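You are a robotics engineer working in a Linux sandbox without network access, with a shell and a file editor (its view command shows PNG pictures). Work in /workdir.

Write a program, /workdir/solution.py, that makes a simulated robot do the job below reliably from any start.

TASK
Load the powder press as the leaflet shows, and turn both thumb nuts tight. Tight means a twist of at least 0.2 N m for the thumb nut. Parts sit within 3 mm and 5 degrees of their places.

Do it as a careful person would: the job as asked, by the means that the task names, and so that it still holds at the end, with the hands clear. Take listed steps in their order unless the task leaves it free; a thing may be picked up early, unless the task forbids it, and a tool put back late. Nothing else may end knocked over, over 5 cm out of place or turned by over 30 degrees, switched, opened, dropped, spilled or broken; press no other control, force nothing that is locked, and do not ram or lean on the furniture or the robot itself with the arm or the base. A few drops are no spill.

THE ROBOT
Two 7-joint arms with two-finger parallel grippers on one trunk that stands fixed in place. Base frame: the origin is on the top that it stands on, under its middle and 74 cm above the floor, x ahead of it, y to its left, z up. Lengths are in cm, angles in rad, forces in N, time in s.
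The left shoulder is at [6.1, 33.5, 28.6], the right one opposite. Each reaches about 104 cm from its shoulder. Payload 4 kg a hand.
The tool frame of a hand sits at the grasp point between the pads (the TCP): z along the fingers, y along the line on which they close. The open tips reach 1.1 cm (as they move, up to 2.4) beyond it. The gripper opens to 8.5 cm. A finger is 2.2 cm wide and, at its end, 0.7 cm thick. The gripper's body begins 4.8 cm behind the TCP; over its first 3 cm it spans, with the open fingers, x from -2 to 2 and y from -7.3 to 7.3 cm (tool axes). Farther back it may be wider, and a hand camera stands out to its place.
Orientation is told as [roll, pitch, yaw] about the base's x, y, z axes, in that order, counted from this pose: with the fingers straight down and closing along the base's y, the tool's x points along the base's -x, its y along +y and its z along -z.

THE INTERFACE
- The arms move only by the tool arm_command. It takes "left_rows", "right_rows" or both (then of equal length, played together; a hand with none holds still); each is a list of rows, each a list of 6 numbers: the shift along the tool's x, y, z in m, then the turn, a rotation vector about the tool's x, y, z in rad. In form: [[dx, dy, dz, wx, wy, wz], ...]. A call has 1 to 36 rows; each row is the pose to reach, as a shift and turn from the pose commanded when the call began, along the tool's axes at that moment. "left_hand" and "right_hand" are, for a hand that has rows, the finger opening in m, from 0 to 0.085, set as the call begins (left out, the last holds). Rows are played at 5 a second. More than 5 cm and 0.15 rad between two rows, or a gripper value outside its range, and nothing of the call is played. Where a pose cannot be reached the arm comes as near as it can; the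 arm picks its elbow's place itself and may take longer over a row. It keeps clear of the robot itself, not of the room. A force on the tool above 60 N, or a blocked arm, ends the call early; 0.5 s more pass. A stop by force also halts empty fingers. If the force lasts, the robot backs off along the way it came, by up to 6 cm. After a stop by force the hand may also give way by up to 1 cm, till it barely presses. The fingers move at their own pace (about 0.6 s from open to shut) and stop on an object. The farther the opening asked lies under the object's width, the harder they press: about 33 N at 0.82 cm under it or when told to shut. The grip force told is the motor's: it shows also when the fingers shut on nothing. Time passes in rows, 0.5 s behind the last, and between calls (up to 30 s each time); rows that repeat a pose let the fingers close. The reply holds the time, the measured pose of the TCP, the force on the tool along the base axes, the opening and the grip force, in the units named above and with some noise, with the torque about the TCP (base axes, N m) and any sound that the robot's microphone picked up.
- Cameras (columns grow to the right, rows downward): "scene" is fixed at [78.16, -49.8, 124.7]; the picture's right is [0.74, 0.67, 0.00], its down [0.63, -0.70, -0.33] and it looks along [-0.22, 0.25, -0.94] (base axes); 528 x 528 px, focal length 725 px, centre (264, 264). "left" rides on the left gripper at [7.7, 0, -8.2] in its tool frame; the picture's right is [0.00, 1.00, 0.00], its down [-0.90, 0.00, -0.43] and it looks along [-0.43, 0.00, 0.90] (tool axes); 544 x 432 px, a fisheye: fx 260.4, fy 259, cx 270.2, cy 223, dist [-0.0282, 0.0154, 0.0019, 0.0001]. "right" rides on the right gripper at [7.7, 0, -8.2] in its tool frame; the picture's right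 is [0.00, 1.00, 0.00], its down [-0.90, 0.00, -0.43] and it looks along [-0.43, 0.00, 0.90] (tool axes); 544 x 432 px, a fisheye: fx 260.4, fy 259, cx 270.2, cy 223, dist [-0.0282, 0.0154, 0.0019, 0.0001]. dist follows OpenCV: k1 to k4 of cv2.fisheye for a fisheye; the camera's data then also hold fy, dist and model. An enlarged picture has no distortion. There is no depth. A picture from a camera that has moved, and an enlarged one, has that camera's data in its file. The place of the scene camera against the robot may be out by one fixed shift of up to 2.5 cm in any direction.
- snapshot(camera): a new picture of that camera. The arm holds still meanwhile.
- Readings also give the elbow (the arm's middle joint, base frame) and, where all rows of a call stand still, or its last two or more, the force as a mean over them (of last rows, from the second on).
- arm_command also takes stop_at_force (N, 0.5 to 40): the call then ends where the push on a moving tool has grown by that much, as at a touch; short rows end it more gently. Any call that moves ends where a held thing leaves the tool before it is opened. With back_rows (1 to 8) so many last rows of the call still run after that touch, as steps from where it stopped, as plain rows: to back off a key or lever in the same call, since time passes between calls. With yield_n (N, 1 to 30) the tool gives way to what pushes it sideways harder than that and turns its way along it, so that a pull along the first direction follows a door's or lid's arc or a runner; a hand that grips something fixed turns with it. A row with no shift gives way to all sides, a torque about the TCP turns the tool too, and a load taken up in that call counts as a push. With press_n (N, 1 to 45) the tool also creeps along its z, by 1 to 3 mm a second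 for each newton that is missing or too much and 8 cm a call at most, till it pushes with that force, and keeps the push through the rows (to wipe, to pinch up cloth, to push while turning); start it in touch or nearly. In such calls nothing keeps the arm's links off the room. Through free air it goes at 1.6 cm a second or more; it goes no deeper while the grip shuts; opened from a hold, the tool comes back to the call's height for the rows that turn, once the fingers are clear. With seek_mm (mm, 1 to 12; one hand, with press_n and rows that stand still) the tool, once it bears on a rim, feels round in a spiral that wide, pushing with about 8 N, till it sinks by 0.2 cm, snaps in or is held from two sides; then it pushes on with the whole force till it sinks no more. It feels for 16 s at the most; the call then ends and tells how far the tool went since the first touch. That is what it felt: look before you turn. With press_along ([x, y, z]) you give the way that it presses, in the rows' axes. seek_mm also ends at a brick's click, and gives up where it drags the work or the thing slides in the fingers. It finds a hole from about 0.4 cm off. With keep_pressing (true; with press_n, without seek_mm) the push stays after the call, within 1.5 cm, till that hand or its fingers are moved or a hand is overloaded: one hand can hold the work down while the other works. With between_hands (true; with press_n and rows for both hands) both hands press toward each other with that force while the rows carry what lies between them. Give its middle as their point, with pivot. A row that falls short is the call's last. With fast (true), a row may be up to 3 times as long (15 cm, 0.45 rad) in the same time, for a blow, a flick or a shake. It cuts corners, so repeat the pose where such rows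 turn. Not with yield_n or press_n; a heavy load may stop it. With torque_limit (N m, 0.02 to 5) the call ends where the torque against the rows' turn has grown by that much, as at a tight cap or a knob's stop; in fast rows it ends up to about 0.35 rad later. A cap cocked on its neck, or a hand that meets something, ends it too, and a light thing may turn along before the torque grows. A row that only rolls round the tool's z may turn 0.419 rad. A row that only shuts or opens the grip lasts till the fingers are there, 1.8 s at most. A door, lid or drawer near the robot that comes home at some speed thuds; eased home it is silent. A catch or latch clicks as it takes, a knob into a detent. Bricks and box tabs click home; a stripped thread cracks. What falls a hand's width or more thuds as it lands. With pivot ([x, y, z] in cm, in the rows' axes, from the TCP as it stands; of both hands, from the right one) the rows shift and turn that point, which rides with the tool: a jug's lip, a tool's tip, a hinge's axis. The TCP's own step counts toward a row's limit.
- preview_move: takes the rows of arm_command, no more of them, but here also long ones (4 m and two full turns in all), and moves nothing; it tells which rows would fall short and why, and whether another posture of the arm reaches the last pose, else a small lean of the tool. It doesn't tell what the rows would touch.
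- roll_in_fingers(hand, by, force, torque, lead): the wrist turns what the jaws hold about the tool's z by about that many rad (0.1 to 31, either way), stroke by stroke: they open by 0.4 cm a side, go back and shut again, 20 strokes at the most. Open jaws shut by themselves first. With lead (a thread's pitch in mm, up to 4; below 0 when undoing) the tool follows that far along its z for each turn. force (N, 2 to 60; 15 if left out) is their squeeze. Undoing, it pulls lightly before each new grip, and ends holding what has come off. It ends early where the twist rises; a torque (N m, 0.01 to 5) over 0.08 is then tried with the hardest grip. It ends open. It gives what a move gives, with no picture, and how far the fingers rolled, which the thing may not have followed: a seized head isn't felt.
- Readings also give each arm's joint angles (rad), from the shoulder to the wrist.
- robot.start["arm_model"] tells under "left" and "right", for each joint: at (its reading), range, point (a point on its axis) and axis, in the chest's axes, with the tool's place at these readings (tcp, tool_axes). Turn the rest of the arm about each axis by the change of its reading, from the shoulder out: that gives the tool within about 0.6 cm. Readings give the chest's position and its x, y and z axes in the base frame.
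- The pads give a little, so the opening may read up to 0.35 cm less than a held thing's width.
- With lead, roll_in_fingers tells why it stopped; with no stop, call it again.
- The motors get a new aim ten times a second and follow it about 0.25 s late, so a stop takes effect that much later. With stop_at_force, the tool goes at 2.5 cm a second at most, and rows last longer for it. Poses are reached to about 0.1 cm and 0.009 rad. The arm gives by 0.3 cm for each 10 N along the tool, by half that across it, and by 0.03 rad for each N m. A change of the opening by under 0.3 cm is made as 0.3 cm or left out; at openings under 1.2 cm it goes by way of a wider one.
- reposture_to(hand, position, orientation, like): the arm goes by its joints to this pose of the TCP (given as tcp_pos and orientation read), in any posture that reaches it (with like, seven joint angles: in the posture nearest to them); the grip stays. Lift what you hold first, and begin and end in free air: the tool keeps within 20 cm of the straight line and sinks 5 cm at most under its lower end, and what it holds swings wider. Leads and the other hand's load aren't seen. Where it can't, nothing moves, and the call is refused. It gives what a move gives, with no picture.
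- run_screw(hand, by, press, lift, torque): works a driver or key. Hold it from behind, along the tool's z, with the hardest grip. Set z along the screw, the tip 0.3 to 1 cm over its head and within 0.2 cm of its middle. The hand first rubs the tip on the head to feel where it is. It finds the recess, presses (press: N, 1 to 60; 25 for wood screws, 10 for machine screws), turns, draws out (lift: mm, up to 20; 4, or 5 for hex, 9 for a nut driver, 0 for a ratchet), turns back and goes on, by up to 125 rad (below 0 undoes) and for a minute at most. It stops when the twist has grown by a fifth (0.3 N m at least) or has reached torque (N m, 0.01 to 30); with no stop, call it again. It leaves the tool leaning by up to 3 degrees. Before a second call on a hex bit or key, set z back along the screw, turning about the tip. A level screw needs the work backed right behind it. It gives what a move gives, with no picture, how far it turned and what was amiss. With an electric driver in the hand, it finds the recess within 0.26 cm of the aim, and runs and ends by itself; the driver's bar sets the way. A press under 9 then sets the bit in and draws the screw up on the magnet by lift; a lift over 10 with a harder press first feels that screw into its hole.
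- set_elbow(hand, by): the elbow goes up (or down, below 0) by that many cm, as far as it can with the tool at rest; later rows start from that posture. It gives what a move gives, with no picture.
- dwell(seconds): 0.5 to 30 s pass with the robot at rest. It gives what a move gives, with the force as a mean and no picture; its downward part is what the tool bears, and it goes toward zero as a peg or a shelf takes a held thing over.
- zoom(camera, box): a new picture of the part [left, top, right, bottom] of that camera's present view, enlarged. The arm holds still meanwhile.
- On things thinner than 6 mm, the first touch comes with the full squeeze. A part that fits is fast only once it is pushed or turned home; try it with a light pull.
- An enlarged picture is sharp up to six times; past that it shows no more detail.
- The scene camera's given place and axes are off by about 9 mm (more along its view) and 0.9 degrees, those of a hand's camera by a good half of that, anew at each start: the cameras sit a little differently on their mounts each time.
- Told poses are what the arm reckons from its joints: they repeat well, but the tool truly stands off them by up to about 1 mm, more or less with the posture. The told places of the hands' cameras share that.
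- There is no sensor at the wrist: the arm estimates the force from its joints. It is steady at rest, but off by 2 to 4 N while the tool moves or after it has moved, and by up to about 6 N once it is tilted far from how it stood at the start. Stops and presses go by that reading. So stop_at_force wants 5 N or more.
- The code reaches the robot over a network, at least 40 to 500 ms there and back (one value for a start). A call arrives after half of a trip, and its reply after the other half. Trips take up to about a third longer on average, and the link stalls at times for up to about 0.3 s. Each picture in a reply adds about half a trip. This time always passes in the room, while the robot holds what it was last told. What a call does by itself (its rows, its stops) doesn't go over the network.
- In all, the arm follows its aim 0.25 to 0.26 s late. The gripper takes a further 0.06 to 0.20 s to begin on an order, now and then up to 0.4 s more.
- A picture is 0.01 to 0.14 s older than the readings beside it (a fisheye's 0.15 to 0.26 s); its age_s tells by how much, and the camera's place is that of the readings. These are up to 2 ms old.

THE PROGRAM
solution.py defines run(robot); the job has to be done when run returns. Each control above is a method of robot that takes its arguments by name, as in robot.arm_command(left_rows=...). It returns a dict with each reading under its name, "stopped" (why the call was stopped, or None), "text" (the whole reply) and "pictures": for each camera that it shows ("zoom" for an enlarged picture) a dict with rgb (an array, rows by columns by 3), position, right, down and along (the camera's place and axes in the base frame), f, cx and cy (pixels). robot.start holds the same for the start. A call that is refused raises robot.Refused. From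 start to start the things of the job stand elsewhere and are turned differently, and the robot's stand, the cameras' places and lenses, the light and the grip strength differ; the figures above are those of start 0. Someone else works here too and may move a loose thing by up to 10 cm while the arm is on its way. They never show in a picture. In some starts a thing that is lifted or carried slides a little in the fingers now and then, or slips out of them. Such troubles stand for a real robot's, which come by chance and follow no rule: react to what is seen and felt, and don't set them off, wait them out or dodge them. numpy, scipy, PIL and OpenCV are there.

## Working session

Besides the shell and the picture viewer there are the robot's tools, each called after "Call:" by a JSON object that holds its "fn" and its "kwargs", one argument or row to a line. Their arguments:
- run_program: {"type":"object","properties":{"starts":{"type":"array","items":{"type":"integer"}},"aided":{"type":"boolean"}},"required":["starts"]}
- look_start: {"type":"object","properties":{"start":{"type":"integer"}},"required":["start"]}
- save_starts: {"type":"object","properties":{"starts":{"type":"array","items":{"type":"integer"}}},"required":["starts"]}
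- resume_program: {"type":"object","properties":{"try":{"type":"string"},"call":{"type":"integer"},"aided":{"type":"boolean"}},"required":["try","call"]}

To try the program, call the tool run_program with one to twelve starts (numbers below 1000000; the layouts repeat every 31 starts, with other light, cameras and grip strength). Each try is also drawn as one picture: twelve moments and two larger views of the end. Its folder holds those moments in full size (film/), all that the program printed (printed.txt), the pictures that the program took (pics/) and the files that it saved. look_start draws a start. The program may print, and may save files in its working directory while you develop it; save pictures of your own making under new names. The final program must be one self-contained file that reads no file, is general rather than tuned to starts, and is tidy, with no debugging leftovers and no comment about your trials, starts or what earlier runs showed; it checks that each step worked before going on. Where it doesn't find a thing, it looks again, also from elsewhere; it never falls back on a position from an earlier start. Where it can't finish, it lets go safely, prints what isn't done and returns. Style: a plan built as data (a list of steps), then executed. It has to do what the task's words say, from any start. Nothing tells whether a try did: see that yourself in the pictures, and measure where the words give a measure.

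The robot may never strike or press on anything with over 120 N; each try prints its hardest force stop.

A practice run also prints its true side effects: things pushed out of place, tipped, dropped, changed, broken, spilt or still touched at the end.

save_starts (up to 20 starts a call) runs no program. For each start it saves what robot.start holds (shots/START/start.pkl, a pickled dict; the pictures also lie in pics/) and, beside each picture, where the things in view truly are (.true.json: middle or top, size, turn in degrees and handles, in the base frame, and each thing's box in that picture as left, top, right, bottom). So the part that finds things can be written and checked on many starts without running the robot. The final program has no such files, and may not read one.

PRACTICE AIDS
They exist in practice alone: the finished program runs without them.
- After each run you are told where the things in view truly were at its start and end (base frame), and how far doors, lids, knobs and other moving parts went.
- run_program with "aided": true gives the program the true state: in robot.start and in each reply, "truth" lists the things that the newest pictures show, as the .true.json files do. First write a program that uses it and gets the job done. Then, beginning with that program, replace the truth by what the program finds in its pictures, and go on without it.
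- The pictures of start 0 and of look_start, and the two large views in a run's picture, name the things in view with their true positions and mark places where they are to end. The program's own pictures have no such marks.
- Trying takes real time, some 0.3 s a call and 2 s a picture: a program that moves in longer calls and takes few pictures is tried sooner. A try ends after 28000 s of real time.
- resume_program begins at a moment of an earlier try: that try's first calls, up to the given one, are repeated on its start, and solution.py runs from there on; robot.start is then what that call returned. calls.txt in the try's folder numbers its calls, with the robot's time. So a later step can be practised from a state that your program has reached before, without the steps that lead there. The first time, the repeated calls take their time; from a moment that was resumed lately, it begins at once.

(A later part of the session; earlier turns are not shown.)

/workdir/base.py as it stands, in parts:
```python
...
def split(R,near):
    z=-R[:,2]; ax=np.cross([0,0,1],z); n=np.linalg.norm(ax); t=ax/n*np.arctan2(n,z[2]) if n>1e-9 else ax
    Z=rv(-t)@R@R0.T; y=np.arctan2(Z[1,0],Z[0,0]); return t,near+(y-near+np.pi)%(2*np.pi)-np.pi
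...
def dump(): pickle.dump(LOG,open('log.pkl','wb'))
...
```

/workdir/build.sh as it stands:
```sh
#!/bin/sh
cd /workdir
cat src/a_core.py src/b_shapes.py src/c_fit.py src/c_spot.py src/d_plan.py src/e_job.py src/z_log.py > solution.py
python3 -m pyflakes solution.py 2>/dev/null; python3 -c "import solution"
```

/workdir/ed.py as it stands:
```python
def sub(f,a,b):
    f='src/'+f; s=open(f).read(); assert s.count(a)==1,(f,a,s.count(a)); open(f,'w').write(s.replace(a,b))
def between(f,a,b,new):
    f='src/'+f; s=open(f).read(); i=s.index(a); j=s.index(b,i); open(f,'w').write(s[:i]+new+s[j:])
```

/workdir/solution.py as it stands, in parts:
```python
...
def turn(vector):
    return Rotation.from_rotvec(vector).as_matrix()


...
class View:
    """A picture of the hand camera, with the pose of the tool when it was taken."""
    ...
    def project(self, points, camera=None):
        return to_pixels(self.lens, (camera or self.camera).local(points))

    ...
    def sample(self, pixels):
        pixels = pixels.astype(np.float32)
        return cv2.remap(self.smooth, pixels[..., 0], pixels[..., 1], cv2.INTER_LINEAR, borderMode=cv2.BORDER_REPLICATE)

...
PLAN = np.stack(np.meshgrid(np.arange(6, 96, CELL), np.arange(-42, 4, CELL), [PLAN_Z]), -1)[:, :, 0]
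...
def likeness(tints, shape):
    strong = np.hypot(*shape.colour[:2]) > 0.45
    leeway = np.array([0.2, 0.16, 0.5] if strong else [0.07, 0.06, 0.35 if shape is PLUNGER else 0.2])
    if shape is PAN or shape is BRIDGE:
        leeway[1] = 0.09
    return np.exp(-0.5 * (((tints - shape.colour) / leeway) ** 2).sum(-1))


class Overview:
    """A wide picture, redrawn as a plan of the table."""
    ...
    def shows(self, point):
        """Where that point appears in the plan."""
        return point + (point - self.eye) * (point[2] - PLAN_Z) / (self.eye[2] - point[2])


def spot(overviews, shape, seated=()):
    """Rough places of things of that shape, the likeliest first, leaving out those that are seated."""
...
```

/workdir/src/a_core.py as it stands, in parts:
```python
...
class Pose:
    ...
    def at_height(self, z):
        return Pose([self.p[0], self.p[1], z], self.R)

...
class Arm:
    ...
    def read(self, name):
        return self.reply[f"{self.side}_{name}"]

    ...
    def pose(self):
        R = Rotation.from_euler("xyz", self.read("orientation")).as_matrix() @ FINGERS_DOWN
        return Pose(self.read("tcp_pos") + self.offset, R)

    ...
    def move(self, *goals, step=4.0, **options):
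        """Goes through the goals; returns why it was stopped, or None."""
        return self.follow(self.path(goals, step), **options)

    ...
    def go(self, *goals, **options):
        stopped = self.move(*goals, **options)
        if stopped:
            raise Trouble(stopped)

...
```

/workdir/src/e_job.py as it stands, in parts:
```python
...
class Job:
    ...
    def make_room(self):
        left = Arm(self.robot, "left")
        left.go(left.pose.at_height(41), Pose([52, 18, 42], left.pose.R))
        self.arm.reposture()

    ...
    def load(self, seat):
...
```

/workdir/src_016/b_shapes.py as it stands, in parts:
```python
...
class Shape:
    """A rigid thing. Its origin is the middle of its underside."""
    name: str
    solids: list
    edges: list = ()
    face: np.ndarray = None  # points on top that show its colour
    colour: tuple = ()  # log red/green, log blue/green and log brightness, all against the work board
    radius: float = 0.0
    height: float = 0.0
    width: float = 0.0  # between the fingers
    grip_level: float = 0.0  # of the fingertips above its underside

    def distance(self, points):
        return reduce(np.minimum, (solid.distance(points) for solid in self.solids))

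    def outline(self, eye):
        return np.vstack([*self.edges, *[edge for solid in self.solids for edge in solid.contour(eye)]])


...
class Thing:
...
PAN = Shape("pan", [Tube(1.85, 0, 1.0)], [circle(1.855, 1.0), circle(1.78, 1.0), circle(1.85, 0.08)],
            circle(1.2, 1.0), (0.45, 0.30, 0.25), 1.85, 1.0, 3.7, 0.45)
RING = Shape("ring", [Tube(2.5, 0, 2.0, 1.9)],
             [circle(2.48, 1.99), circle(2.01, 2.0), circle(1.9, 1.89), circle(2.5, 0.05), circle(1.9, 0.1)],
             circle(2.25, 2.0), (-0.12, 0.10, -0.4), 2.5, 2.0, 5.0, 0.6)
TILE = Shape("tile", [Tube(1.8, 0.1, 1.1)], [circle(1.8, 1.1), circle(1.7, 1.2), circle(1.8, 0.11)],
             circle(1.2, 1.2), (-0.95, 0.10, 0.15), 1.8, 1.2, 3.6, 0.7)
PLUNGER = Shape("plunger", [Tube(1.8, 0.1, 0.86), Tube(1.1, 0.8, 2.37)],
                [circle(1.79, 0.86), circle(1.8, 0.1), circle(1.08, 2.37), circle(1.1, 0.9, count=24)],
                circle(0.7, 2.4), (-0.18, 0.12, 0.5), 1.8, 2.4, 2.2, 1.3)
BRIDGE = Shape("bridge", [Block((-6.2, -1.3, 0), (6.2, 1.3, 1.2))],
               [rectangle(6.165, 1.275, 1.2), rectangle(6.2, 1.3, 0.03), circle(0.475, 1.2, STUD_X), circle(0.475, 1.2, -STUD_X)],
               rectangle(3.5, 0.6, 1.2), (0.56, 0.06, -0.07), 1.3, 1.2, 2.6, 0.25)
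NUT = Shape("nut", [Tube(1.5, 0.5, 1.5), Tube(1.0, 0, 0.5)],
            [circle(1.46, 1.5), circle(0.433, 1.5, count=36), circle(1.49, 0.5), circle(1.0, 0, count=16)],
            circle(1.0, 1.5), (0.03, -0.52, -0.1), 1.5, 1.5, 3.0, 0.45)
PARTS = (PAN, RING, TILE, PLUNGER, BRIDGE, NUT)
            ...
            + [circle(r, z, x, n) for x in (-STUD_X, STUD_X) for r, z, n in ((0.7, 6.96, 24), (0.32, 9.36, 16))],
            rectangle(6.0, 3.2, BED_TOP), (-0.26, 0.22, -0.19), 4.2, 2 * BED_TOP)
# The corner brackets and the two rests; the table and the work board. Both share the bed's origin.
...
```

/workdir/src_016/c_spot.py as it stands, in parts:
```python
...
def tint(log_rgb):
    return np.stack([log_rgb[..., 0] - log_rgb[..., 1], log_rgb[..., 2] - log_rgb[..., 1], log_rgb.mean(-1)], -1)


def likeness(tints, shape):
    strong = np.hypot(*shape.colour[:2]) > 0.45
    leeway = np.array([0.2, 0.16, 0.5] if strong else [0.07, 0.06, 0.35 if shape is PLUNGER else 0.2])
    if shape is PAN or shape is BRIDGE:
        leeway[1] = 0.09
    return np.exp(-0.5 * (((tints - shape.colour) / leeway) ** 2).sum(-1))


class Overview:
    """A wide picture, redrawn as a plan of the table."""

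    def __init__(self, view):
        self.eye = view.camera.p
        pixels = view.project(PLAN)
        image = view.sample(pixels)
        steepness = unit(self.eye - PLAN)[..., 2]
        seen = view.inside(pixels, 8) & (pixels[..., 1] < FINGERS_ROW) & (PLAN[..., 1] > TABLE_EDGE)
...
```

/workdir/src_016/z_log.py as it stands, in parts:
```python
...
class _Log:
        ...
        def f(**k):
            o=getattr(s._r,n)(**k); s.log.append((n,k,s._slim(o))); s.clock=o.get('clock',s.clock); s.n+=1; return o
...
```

```bash
cd /workdir; cat > t16.py <<'E'
import pickle,numpy as np,glob,json
np.set_printoptions(precision=2,suppress=True,linewidth=200)
S={int(f.split('/')[1]):pickle.load(open(f,'rb')) for f in glob.glob('shots/*/start.pkl')}
ks=sorted(S)
for side in ('left','right'):
    P=np.array([S[k][side+'_tcp_pos'] for k in ks]); O=np.array([S[k][side+'_orientation'] for k in ks]); J=np.array([S[k][side+'_joint angles'] for k in ks])
    print(side,P.min(0),P.max(0),O.min(0),O.max(0)); print(J.min(0)); print(J.max(0))
    idx=set()
    for c in range(3): idx|=set(np.argsort(P[:,c])[[0,1,2,-2,-1]])
    idx|=set(np.argsort(J[:,3])[:4])|set(np.argsort(np.abs(O).max(1))[-2:])
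    for i in sorted(idx): print('  ',ks[i],ks[i]%31,P[i],O[i],J[i])
E
python3 t16.py
```

```text
left [36.8  -6.74 25.14] [57.49  8.48 36.16] [-0. -0. -0.] [0.   0.01 0.01]
[-0.13  0.23 -1.41  0.43 -0.18  1.23  1.91]
[0.93 0.87 0.37 1.53 0.79 1.84 2.58]
   10 10 [45.88  2.41 36.  ] [0.   0.01 0.  ] [ 0.27  0.57 -0.78  1.06  0.39  1.65  2.21]
   1004 12 [37.47 -3.02 25.14] [0. 0. 0.] [ 0.77  0.45 -0.12  1.46  0.06  1.23  2.24]
   1027 4 [45.97  1.6  36.16] [-0. -0. -0.] [ 0.54  0.49 -0.24  1.05  0.11  1.61  2.4 ]
   1035 12 [45.87  3.06 25.21] [0. 0. 0.] [ 0.42  0.52 -0.36  1.38  0.18  1.28  2.35]
   1038 15 [57.49  4.11 25.51] [ 0.  0. -0.] [ 0.33  0.76 -0.43  0.95  0.29  1.48  2.46]
   1043 20 [53.67  8.48 32.71] [0. 0. 0.] [ 0.24  0.6  -0.48  1.02  0.27  1.57  2.49]
   1049 26 [36.8   7.83 33.29] [0. 0. 0.] [ 0.47  0.23 -0.27  1.53  0.06  1.4   2.4 ]
   1061 7 [53.93  6.83 32.83] [-0.    0.    0.01] [ 0.3   0.62 -0.41  0.97  0.23  1.59  2.49]
   1066 12 [37.41 -4.13 27.51] [-0.  0.  0.] [ 0.93  0.45  0.1   1.39 -0.05  1.31  2.32]
   1067 13 [54.14 -4.68 29.29] [ 0.  0. -0.] [ 0.6   0.79 -0.18  0.72  0.13  1.64  2.42]
   1078 24 [53.67  8.43 35.4 ] [0. 0. 0.] [ 0.28  0.59 -0.42  0.94  0.23  1.65  2.52]
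   1079 25 [53.85 -6.74 33.32] [ 0.  0. -0.] [ 0.64  0.87 -0.25  0.43  0.2   1.84  2.4 ]
   1087 2 [54.06 -5.7  29.52] [0. 0. 0.] [ 0.59  0.82 -0.27  0.67  0.2   1.67  2.38]
   1089 4 [54.24 -3.41 31.69] [0. 0. 0.] [ 0.58  0.78 -0.18  0.68  0.13  1.7   2.44]
   1099 14 [45.97 -0.51 36.14] [-0. -0. -0.] [ 0.76  0.51  0.13  1.   -0.06  1.63  2.49]
   1102 17 [54.38  1.78 27.93] [0. 0. 0.] [ 0.39  0.71 -0.43  0.97  0.27  1.51  2.41]
right [ 27.56 -74.24  25.58] [ 53.35 -27.07  36.08] [-0. -0. -0.] [0.   0.01 0.  ]
[-1.3  -0.79 -1.57  1.3  -0.57  1.24 -2.73]
[2.11 0.74 1.69 1.84 0.78 1.7  2.52]
   1 1 [ 49.28 -50.12  34.42] [ 0. -0.  0.] [ 0.17  0.45  0.9   1.3  -0.35  1.55 -2.45]
   2 2 [ 50.97 -44.96  25.58] [0. 0. 0.] [ 0.29  0.5   0.87  1.52 -0.39  1.3  -2.52]
   7 7 [ 42.21 -46.23  28.27] [0.   0.01 0.  ] [ 0.43  0.3   1.03  1.72 -0.27  1.28 -2.48]
   23 23 [ 48.26 -44.83  36.08] [ 0. -0. -0.] [ 0.45  0.45  1.18  1.35 -0.41  1.6  -2.47]
   1010 18 [ 49.31 -53.79  32.19] [0. 0. 0.] [ 0.02  0.47  0.77  1.31 -0.33  1.49 -2.41]
   1012 20 [ 34.03 -30.98  35.79] [ 0. -0. -0.] [ 1.94 -0.66  1.03  1.79  0.56  1.7   2.21]
   1020 28 [ 37.1  -27.25  33.62] [ 0. -0. -0.] [ 2.06 -0.55  1.26  1.77  0.53  1.55  2.28]
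   1030 7 [ 49.   -52.27  25.68] [-0.  0.  0.] [ 0.01  0.47  0.68  1.5  -0.3   1.28 -2.44]
   1046 23 [ 52.82 -40.59  30.81] [ 0. -0.  0.] [ 0.43  0.52  1.01  1.37 -0.44  1.48 -2.59]
   1050 27 [ 41.63 -40.54  36.06] [ 0. -0. -0.] [ 0.88  0.29  1.45  1.58 -0.29  1.52 -2.56]
   1051 28 [ 27.56 -74.24  29.09] [0. 0. 0.] [-1.3   0.41 -0.31  1.41  0.13  1.34 -2.16]
   1073 19 [ 43.21 -45.33  28.99] [ 0.  0. -0.] [ 0.48  0.33  1.08  1.68 -0.3   1.31 -2.48]
   1075 21 [ 50.04 -55.64  29.32] [0. 0. 0.] [-0.07  0.51  0.69  1.32 -0.32  1.42 -2.4 ]
   1082 28 [ 52.1  -52.61  28.54] [ 0.  0. -0.] [ 0.03  0.54  0.74  1.32 -0.36  1.42 -2.44]
   1084 30 [ 44.29 -56.4   34.57] [-0.  0. -0.] [-0.09  0.36  0.69  1.35 -0.23  1.5  -2.38]
   1091 6 [ 48.74 -50.3   25.73] [ 0.  0. -0.] [ 0.11  0.47  0.76  1.53 -0.33  1.28 -2.45]
   1098 13 [ 47.55 -58.28  26.4 ] [0. 0. 0.] [-0.25  0.47  0.47  1.42 -0.22  1.3  -2.4 ]
   1101 16 [ 53.35 -43.86  29.54] [ 0. -0.  0.] [ 0.33  0.55  0.96  1.36 -0.44  1.46 -2.53]
   1111 26 [ 37.14 -27.07  32.24] [0. 0. 0.] [ 2.08 -0.57  1.28  1.81  0.54  1.52  2.26]
   1112 27 [ 34.72 -30.14  35.23] [ 0.  0. -0.] [ 1.9  -0.57  1.11  1.79  0.5   1.62  2.31]
```

```bash
cd /workdir; grep -n "def make_room" -A5 src/e_job.py; python3 - <<'E'
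from ed import *
s=open('src/e_job.py').read()
if 'left.go(left.pose.at_height(41)' in s:
    sub('e_job.py','''        left = Arm(self.robot, "left")
        left.go(left.pose.at_height(41), Pose([52, 18, 42], left.pose.R))
''','''        """Parks the left hand above the leaflet. It draws inward as it rises, since it may begin at full stretch."""
        left = Arm(self.robot, "left")
        left.move(Pose([44, left.pose.p[1], 38], left.pose.R))
        left.go(Pose([52, 18, 42], left.pose.R))
''')
E
./build.sh; grep -n "def make_room" -A7 src/e_job.py; python3 - <<'E'
import json,pickle
t=json.load(open('/workdir/shots/1000/pics/000_left.true.json')); print(str(t)[:700])
s=pickle.load(open('/workdir/shots/1000/start.pkl','rb')); print({k:(v if k!='rgb' else v.shape) for k,v in s['pictures']['left'].items()})
E
```

```text
282:    def make_room(self):
283-        left = Arm(self.robot, "left")
284-        left.go(left.pose.at_height(41), Pose([52, 18, 42], left.pose.R))
285-        self.arm.reposture()
286-
287-    def find_press(self):
282:    def make_room(self):
283-        """Parks the left hand above the leaflet. It draws inward as it rises, since it may begin at full stretch."""
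284-        left = Arm(self.robot, "left")
285-        left.move(Pose([44, left.pose.p[1], 38], left.pose.R))
286-        left.go(Pose([52, 18, 42], left.pose.R))
287-        self.arm.reposture()
288-
289-    def find_press(self):
{'time_s': 0.0, 'things': [{'name': 'blush powder pan', 'centre': [37.0, -10.7, 1.3], 'size': [3.7, 3.7, 1.0], 'yaw': 0.0, 'tilt': 0, 'foot_top_z': [0.8, 1.8], 'box': [191, 89, 216, 113]}, {'name': 'guide ring', 'centre': [37.0, -19.2, 1.8], 'size': [5.0, 5.0, 2.0], 'yaw': 0.0, 'tilt': 0, 'foot_top_z': [0.8, 2.8], 'box': [138, 89, 173, 123]}, {'name': 'pressing tile', 'centre': [40.5, -30.5, 1.4], 'size': [3.6, 3.6, 1.2], 'yaw': -107.0, 'tilt': 0, 'foot_top_z': [0.8, 2.0], 'box': [96, 122, 117, 144]}, {'name': 'plunger', 'centre': [67.5, -14.3, 2.0], 'size': [3.6, 3.6, 2.4], 'yaw': -19.0, 'tilt': 0, 'foot_top_z': [0.8, 3.2], 'box': [189, 251, 208, 269]}, {'name': 'press bridge', 'centre': [5
{'position': array([38.24, -0.12, 44.09]), 'right': array([ 3.e-04,  1.e+00, -9.e-04]), 'down': array([9.023e-01, 1.000e-04, 4.312e-01]), 'along': array([ 4.312e-01, -9.000e-04, -9.023e-01]), 'f': 260.4, 'cx': 270.2, 'cy': 223.0, 'fy': 259.0, 'dist': array([-0.0282,  0.0154,  0.0019,  0.0001]), 'model': 'fisheye', 'age_s': 0.206, 'rgb': (432, 544, 3)}
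```

```bash
cd /workdir; cat > t17.py <<'E'
import pickle,json,glob,numpy as np,sys
import solution as S
from multiprocessing import Pool
np.set_printoptions(precision=2,suppress=True,linewidth=200)
names={'pan':S.PAN,'ring':S.RING,'tile':S.TILE,'plunger':S.PLUNGER,'bridge':S.BRIDGE,'nut':S.NUT,'bed':S.BED}
def one(f):
    k=int(f.split('/')[1]); s=pickle.load(open(f,'rb')); out=[]
    for cam in ('left','right'):
        v=S.View(s['pictures'][cam],8.5,S.Pose())
        try: o=S.Overview(v)
        except Exception as e: out.append((k,cam,'exc',0,0,0,0,0)); continue
        th=json.load(open(f'shots/{k}/pics/000_{cam}.true.json'))['things']
        for n,sh in names.items():
            sp=S.spot([o],sh)
            for t in th:
                if t['name'].split()[-1]!=n: continue
                c=np.array(t['centre']); 
                if sh is S.BED: c[2]=2.6
                p=o.shows(c); ij=np.round((p-S.PLAN[0,0])[:2]/S.CELL).astype(int)
                r=int((7 if sh in(S.BED,S.BRIDGE) else 2.6)/S.CELL)
                if ij.min()<r or ij[1]+r>=o.trust.shape[0]: continue
                tr=o.trust[ij[1]-r:ij[1]+r,ij[0]-r:ij[0]+r].min()
                if tr<0.7: continue
                d=[np.linalg.norm((x[1].middle-c)[:2]) for x in sp]
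                rank=next((i for i,x in enumerate(d) if x<2.2),-1)
                out.append((k,cam,n,rank,sp[rank][0] if rank>=0 else 0,tr,o.board,np.exp(o.board[2])-15))
    return out
with Pool(4) as p: R=sum(p.map(one,sorted(glob.glob('shots/*/start.pkl'))),[])
pickle.dump(R,open('t17.pkl','wb'))
for n in names:
    r=[x for x in R if x[2]==n]
    if not r: continue
    print(n,len(r),'ranks',np.bincount([x[3]+1 for x in r]),'score pct',np.percentile([x[4] for x in r],[0,5,50]))
    for x in r:
        if x[3]<0 or x[3]>(n=='nut'): print('    ',x)
print([x[:2] for x in R if x[2]=='exc'][:10])
print(np.percentile([x[7] for x in R],[0,5,50,95,100]))
E
nproc; time python3 t17.py
```

```text
2
pan 227 ranks [  0 227] score pct [0.48 0.55 0.7 ]
ring 255 ranks [  0 255] score pct [0.19 0.26 0.42]
tile 163 ranks [  2 161] score pct [0.   0.08 0.48]
     (1027, 'right', 'tile', -1, 0, np.float64(0.822081502348652), array([ 0.17, -0.13,  4.53], dtype=float32), np.float32(77.85111))
     (1084, 'left', 'tile', -1, 0, np.float64(0.7298295093923463), array([ 0.18, -0.14,  4.6 ], dtype=float32), np.float32(84.4836))
plunger 61 ranks [ 0 61] score pct [0.14 0.23 0.42]
bridge 101 ranks [  0 101] score pct [0.63 0.66 0.81]
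nut 106 ranks [  0 103   3] score pct [0.09 0.17 0.6 ]
bed 142 ranks [  0 142] score pct [0.87 0.91 0.98]
[]
[ 74.78  83.3  102.71 120.33 153.88]
real	1m10.547s
user	2m15.671s
sys	0m2.742s
```

```bash
cd /workdir; cat > t18.py <<'E'
import pickle,json,glob,numpy as np,sys,cv2
import solution as S
from multiprocessing import Pool
np.set_printoptions(precision=2,suppress=True,linewidth=200)
names={'pan':S.PAN,'ring':S.RING,'tile':S.TILE,'plunger':S.PLUNGER,'bridge':S.BRIDGE,'nut':S.NUT,'bed':S.BED}
def one(f):
    k=int(f.split('/')[1]); s=pickle.load(open(f,'rb')); out=[]
    for cam in ('left','right'):
        v=S.View(s['pictures'][cam],8.5,S.Pose()); o=S.Overview(v)
        th=json.load(open(f'shots/{k}/pics/000_{cam}.true.json'))['things']
        for t in th:
            n=t['name'].split()[-1]
            if n not in ('pan','tile','nut','plunger'): continue
            c=np.array(t['centre']); c[2]=t['foot_top_z'][1]
            p=o.shows(c); ij=np.round((p-S.PLAN[0,0])[:2]/S.CELL).astype(int); r=13
            if ij.min()<r or ij[1]+r>=o.trust.shape[0] or o.trust[ij[1]-r:ij[1]+r,ij[0]-r:ij[0]+r].min()<0.7: continue
            r=5; tt=np.median(o.tints[ij[1]-r:ij[1]+r+1,ij[0]-r:ij[0]+r+1].reshape(-1,3),0)
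            px=v.project(c).astype(int)
            out.append((k,cam,n,tt,o.board,v.rgb[px[1],px[0]],px))
    return out
with Pool(2) as p: R=sum(p.map(one,sorted(glob.glob('shots/*/start.pkl'))),[])
pickle.dump(R,open('t18.pkl','wb'))
for n in ('pan','tile','nut','plunger'):
    T=np.array([x[3] for x in R if x[2]==n]); print(n,names[n].colour); print(np.percentile(T,[0,2,10,50,90,98,100],axis=0).T)
r=sorted([x for x in R if x[2]=='tile'],key=lambda x:S.likeness(x[3],S.TILE))
for x in r[:14]: print(x)
ims=[]
for x in r[:12]:
    im=cv2.imread(f'shots/{x[0]}/pics/000_{x[1]}.png') ; s=pickle.load(open(f'shots/{x[0]}/start.pkl','rb')); im=s['pictures'][x[1]]['rgb'][...,::-1]
    im=cv2.copyMakeBorder(im,50,50,50,50,0); u,v=x[6]+50; ims.append(cv2.resize(im[v-45:v+45,u-45:u+45],(240,240)))
cv2.imwrite('pics/m1.png',np.vstack([np.hstack(ims[:6]),np.hstack(ims[6:])]))
E
python3 t18.py
```

```text
pan (0.45, 0.3, 0.25)
[[0.13 0.29 0.41 0.45 0.47 0.47 0.48]
 [0.1  0.21 0.27 0.28 0.29 0.3  0.3 ]
 [0.02 0.11 0.15 0.19 0.23 0.25 0.28]]
tile (-0.95, 0.1, 0.15)
[[-0.99 -0.98 -0.96 -0.84 -0.53 -0.26 -0.14]
 [ 0.07  0.08  0.08  0.1   0.11  0.11  0.11]
 [-0.02  0.03  0.07  0.15  0.31  0.48  0.56]]
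nut (0.03, -0.52, -0.1)
[[-0.13 -0.13  0.02  0.05  0.06  0.07  0.07]
 [-0.58 -0.56 -0.55 -0.52 -0.38  0.08  0.1 ]
 [-0.32 -0.23 -0.15 -0.08  0.04  0.46  0.54]]
plunger (-0.18, 0.12, 0.5)
[[-0.16 -0.16 -0.16 -0.14 -0.12 -0.08 -0.05]
 [ 0.04  0.07  0.1   0.12  0.14  0.15  0.15]
 [-0.07  0.09  0.19  0.3   0.36  0.38  0.41]]
(1027, 'right', 'tile', array([-0.14,  0.09,  0.56], dtype=float32), array([ 0.17, -0.13,  4.53], dtype=float32), array([153, 149, 143], dtype=uint8), array([420,  57]))
(1027, 'left', 'tile', array([-0.18,  0.08,  0.55], dtype=float32), array([ 0.15, -0.1 ,  4.64], dtype=float32), array([164, 165, 162], dtype=uint8), array([146,  26]))
(1025, 'right', 'tile', array([-0.19,  0.1 ,  0.51], dtype=float32), array([ 0.2 , -0.19,  4.74], dtype=float32), array([186, 180, 165], dtype=uint8), array([409,  28]))
(1095, 'left', 'tile', array([-0.24,  0.09,  0.51], dtype=float32), array([ 0.19, -0.16,  5.  ], dtype=float32), array([247, 249, 233], dtype=uint8), array([128,  31]))
(10, 'left', 'tile', array([-0.35,  0.09,  0.38], dtype=float32), array([ 0.13, -0.1 ,  4.72], dtype=float32), array([135, 166, 166], dtype=uint8), array([128,  31]))
(1044, 'left', 'tile', array([-0.35,  0.1 ,  0.25], dtype=float32), array([ 0.14, -0.15,  4.92], dtype=float32), array([142, 188, 179], dtype=uint8), array([125,  31]))
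(1114, 'right', 'tile', array([-0.43,  0.09,  0.15], dtype=float32), array([ 0.15, -0.16,  4.82], dtype=float32), array([ 81, 178, 170], dtype=uint8), array([296, 250]))
(1002, 'left', 'tile', array([-0.44,  0.1 ,  0.31], dtype=float32), array([ 0.18, -0.15,  4.83], dtype=float32), array([103, 167, 157], dtype=uint8), array([137,  29]))
(4, 'left', 'tile', array([-0.46,  0.1 ,  0.36], dtype=float32), array([ 0.18, -0.14,  4.91], dtype=float32), array([142, 199, 191], dtype=uint8), array([161,  23]))
(1037, 'left', 'tile', array([-0.46,  0.08,  0.21], dtype=float32), array([ 0.15, -0.11,  4.7 ], dtype=float32), array([ 90, 145, 143], dtype=uint8), array([156,  42]))
(1084, 'left', 'tile', array([-0.49,  0.11,  0.4 ], dtype=float32), array([ 0.18, -0.14,  4.6 ], dtype=float32), array([108, 151, 146], dtype=uint8), array([103,  53]))
(1097, 'left', 'tile', array([-0.5 ,  0.11,  0.33], dtype=float32), array([ 0.14, -0.12,  4.76], dtype=float32), array([113, 170, 167], dtype=uint8), array([113,  65]))
(1020, 'left', 'tile', array([-0.51,  0.1 ,  0.33], dtype=float32), array([ 0.13, -0.14,  4.82], dtype=float32), array([123, 187, 180], dtype=uint8), array([117,  37]))
(12, 'left', 'tile', array([-0.52,  0.11,  0.4 ], dtype=float32), array([ 0.19, -0.19,  4.66], dtype=float32), array([115, 169, 154], dtype=uint8), array([118,  63]))
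```

View /workdir/pics/m1.png

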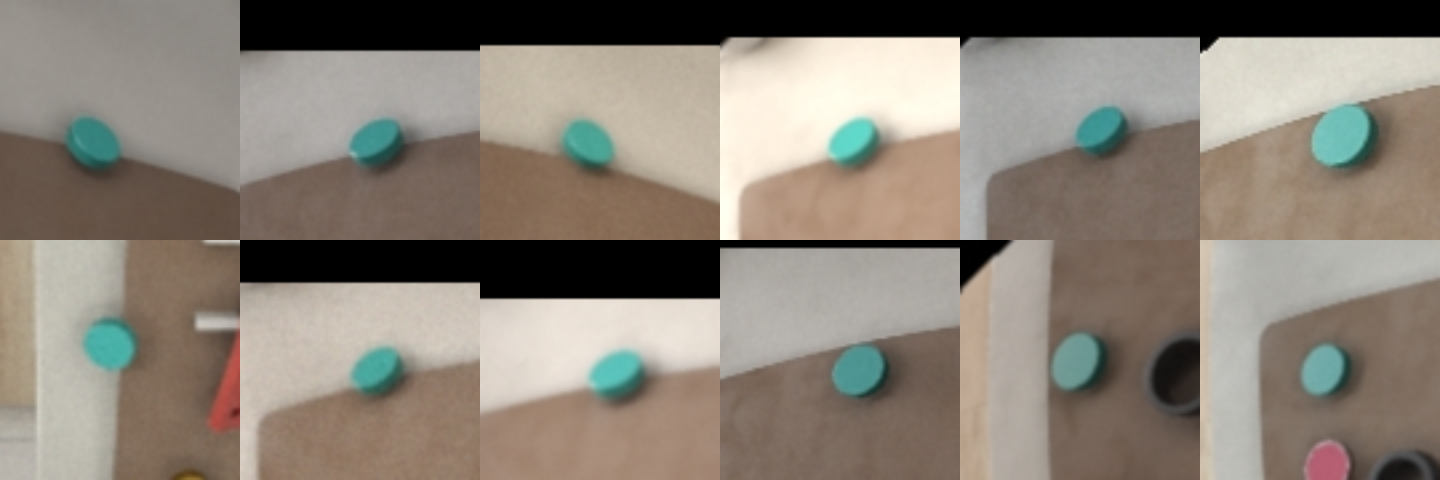

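```bash
cd /workdir; python3 - <<'E'
from ed import *
sub('b_shapes.py','''all against the work board
''','''all against the work board
    leeway: tuple = ()  # of the colour
''')
sub('b_shapes.py','(0.45, 0.30, 0.25), 1.85','(0.45, 0.30, 0.25), (0.2, 0.09, 0.5), 1.85')
sub('b_shapes.py','(-0.12, 0.10, -0.4), 2.5','(-0.12, 0.10, -0.4), (0.07, 0.06, 0.2), 2.5')
sub('b_shapes.py','(-0.95, 0.10, 0.15), 1.8','(-0.85, 0.10, 0.15), (0.26, 0.14, 0.5), 1.8')
sub('b_shapes.py','(-0.18, 0.12, 0.5), 1.8','(-0.18, 0.12, 0.5), (0.07, 0.06, 0.35), 1.8')
sub('b_shapes.py','(0.56, 0.06, -0.07), 1.3','(0.56, 0.06, -0.07), (0.2, 0.09, 0.5), 1.3')
sub('b_shapes.py','(0.03, -0.52, -0.1), 1.5','(0.03, -0.52, -0.1), (0.2, 0.16, 0.5), 1.5')
sub('b_shapes.py','(-0.26, 0.22, -0.19), 4.2','(-0.26, 0.22, -0.19), (0.07, 0.06, 0.2), 4.2')
between('c_spot.py','    strong = np.hypot','class Overview','''    return np.exp(-0.5 * (((tints - shape.colour) / shape.leeway) ** 2).sum(-1))


''')
E
./build.sh; python3 t17.py; python3 - <<'E'
# the tile's colour in the close views of earlier runs
import pickle,glob,numpy as np,cv2,os
os.chdir('/workdir')
import solution as S
T=[]
for r in sorted(glob.glob('runs/01[367]_*/log.pkl')):
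    log=pickle.load(open(r,'rb')); err=None; boards=[]; last=[]
    for e in log:
        if e[0]=='note':
            a=e[1]
            if a[0]=='calibrated': err=S.Pose(a[3],S.turn(a[4]))
            if a[0] in('measure','inspect') and a[1]=='tile':
                th=S.Thing(S.TILE,S.Pose(*a[-1]))
                def V(x):
                    p=dict(list(x['pictures'].values())[0]); p['rgb']=cv2.imdecode(p['rgb'],1); return S.View(p,8.5,err)
                b=np.median([S.Overview(V(x)).board for x in boards[-3:]],0)
                for x in last[-2 if a[0]=='measure' else -1:]:
                    v=V(x); T.append(S.tint(np.median(v.sample(v.project(th.pose(S.TILE.face[None,:,:3])))[0],0))-b)
        elif e[0]=='snapshot': boards.append(e[2])
        elif e[0]=='zoom': last.append(e[2])
print(len(T)); print(np.percentile(T,[0,5,50,95,100],axis=0).T)
E
```

```text
pan 227 ranks [  0 227] score pct [0.48 0.55 0.7 ]
ring 255 ranks [  0 255] score pct [0.19 0.26 0.42]
tile 163 ranks [  1 162] score pct [0.   0.3  0.64]
     (1027, 'right', 'tile', -1, 0, np.float64(0.822081502348652), array([ 0.17, -0.13,  4.53], dtype=float32), np.float32(77.85111))
plunger 61 ranks [ 0 61] score pct [0.14 0.23 0.42]
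bridge 101 ranks [  0 101] score pct [0.63 0.66 0.81]
nut 106 ranks [  0 103   3] score pct [0.09 0.17 0.6 ]
bed 142 ranks [  0 142] score pct [0.87 0.91 0.98]
[]
[ 74.78  83.3  102.71 120.33 153.88]
101
[[-0.933 -0.917 -0.84  -0.578  0.425]
 [ 0.096  0.098  0.105  0.115  0.294]
 [-0.112  0.158  0.305  0.496  0.546]]
```

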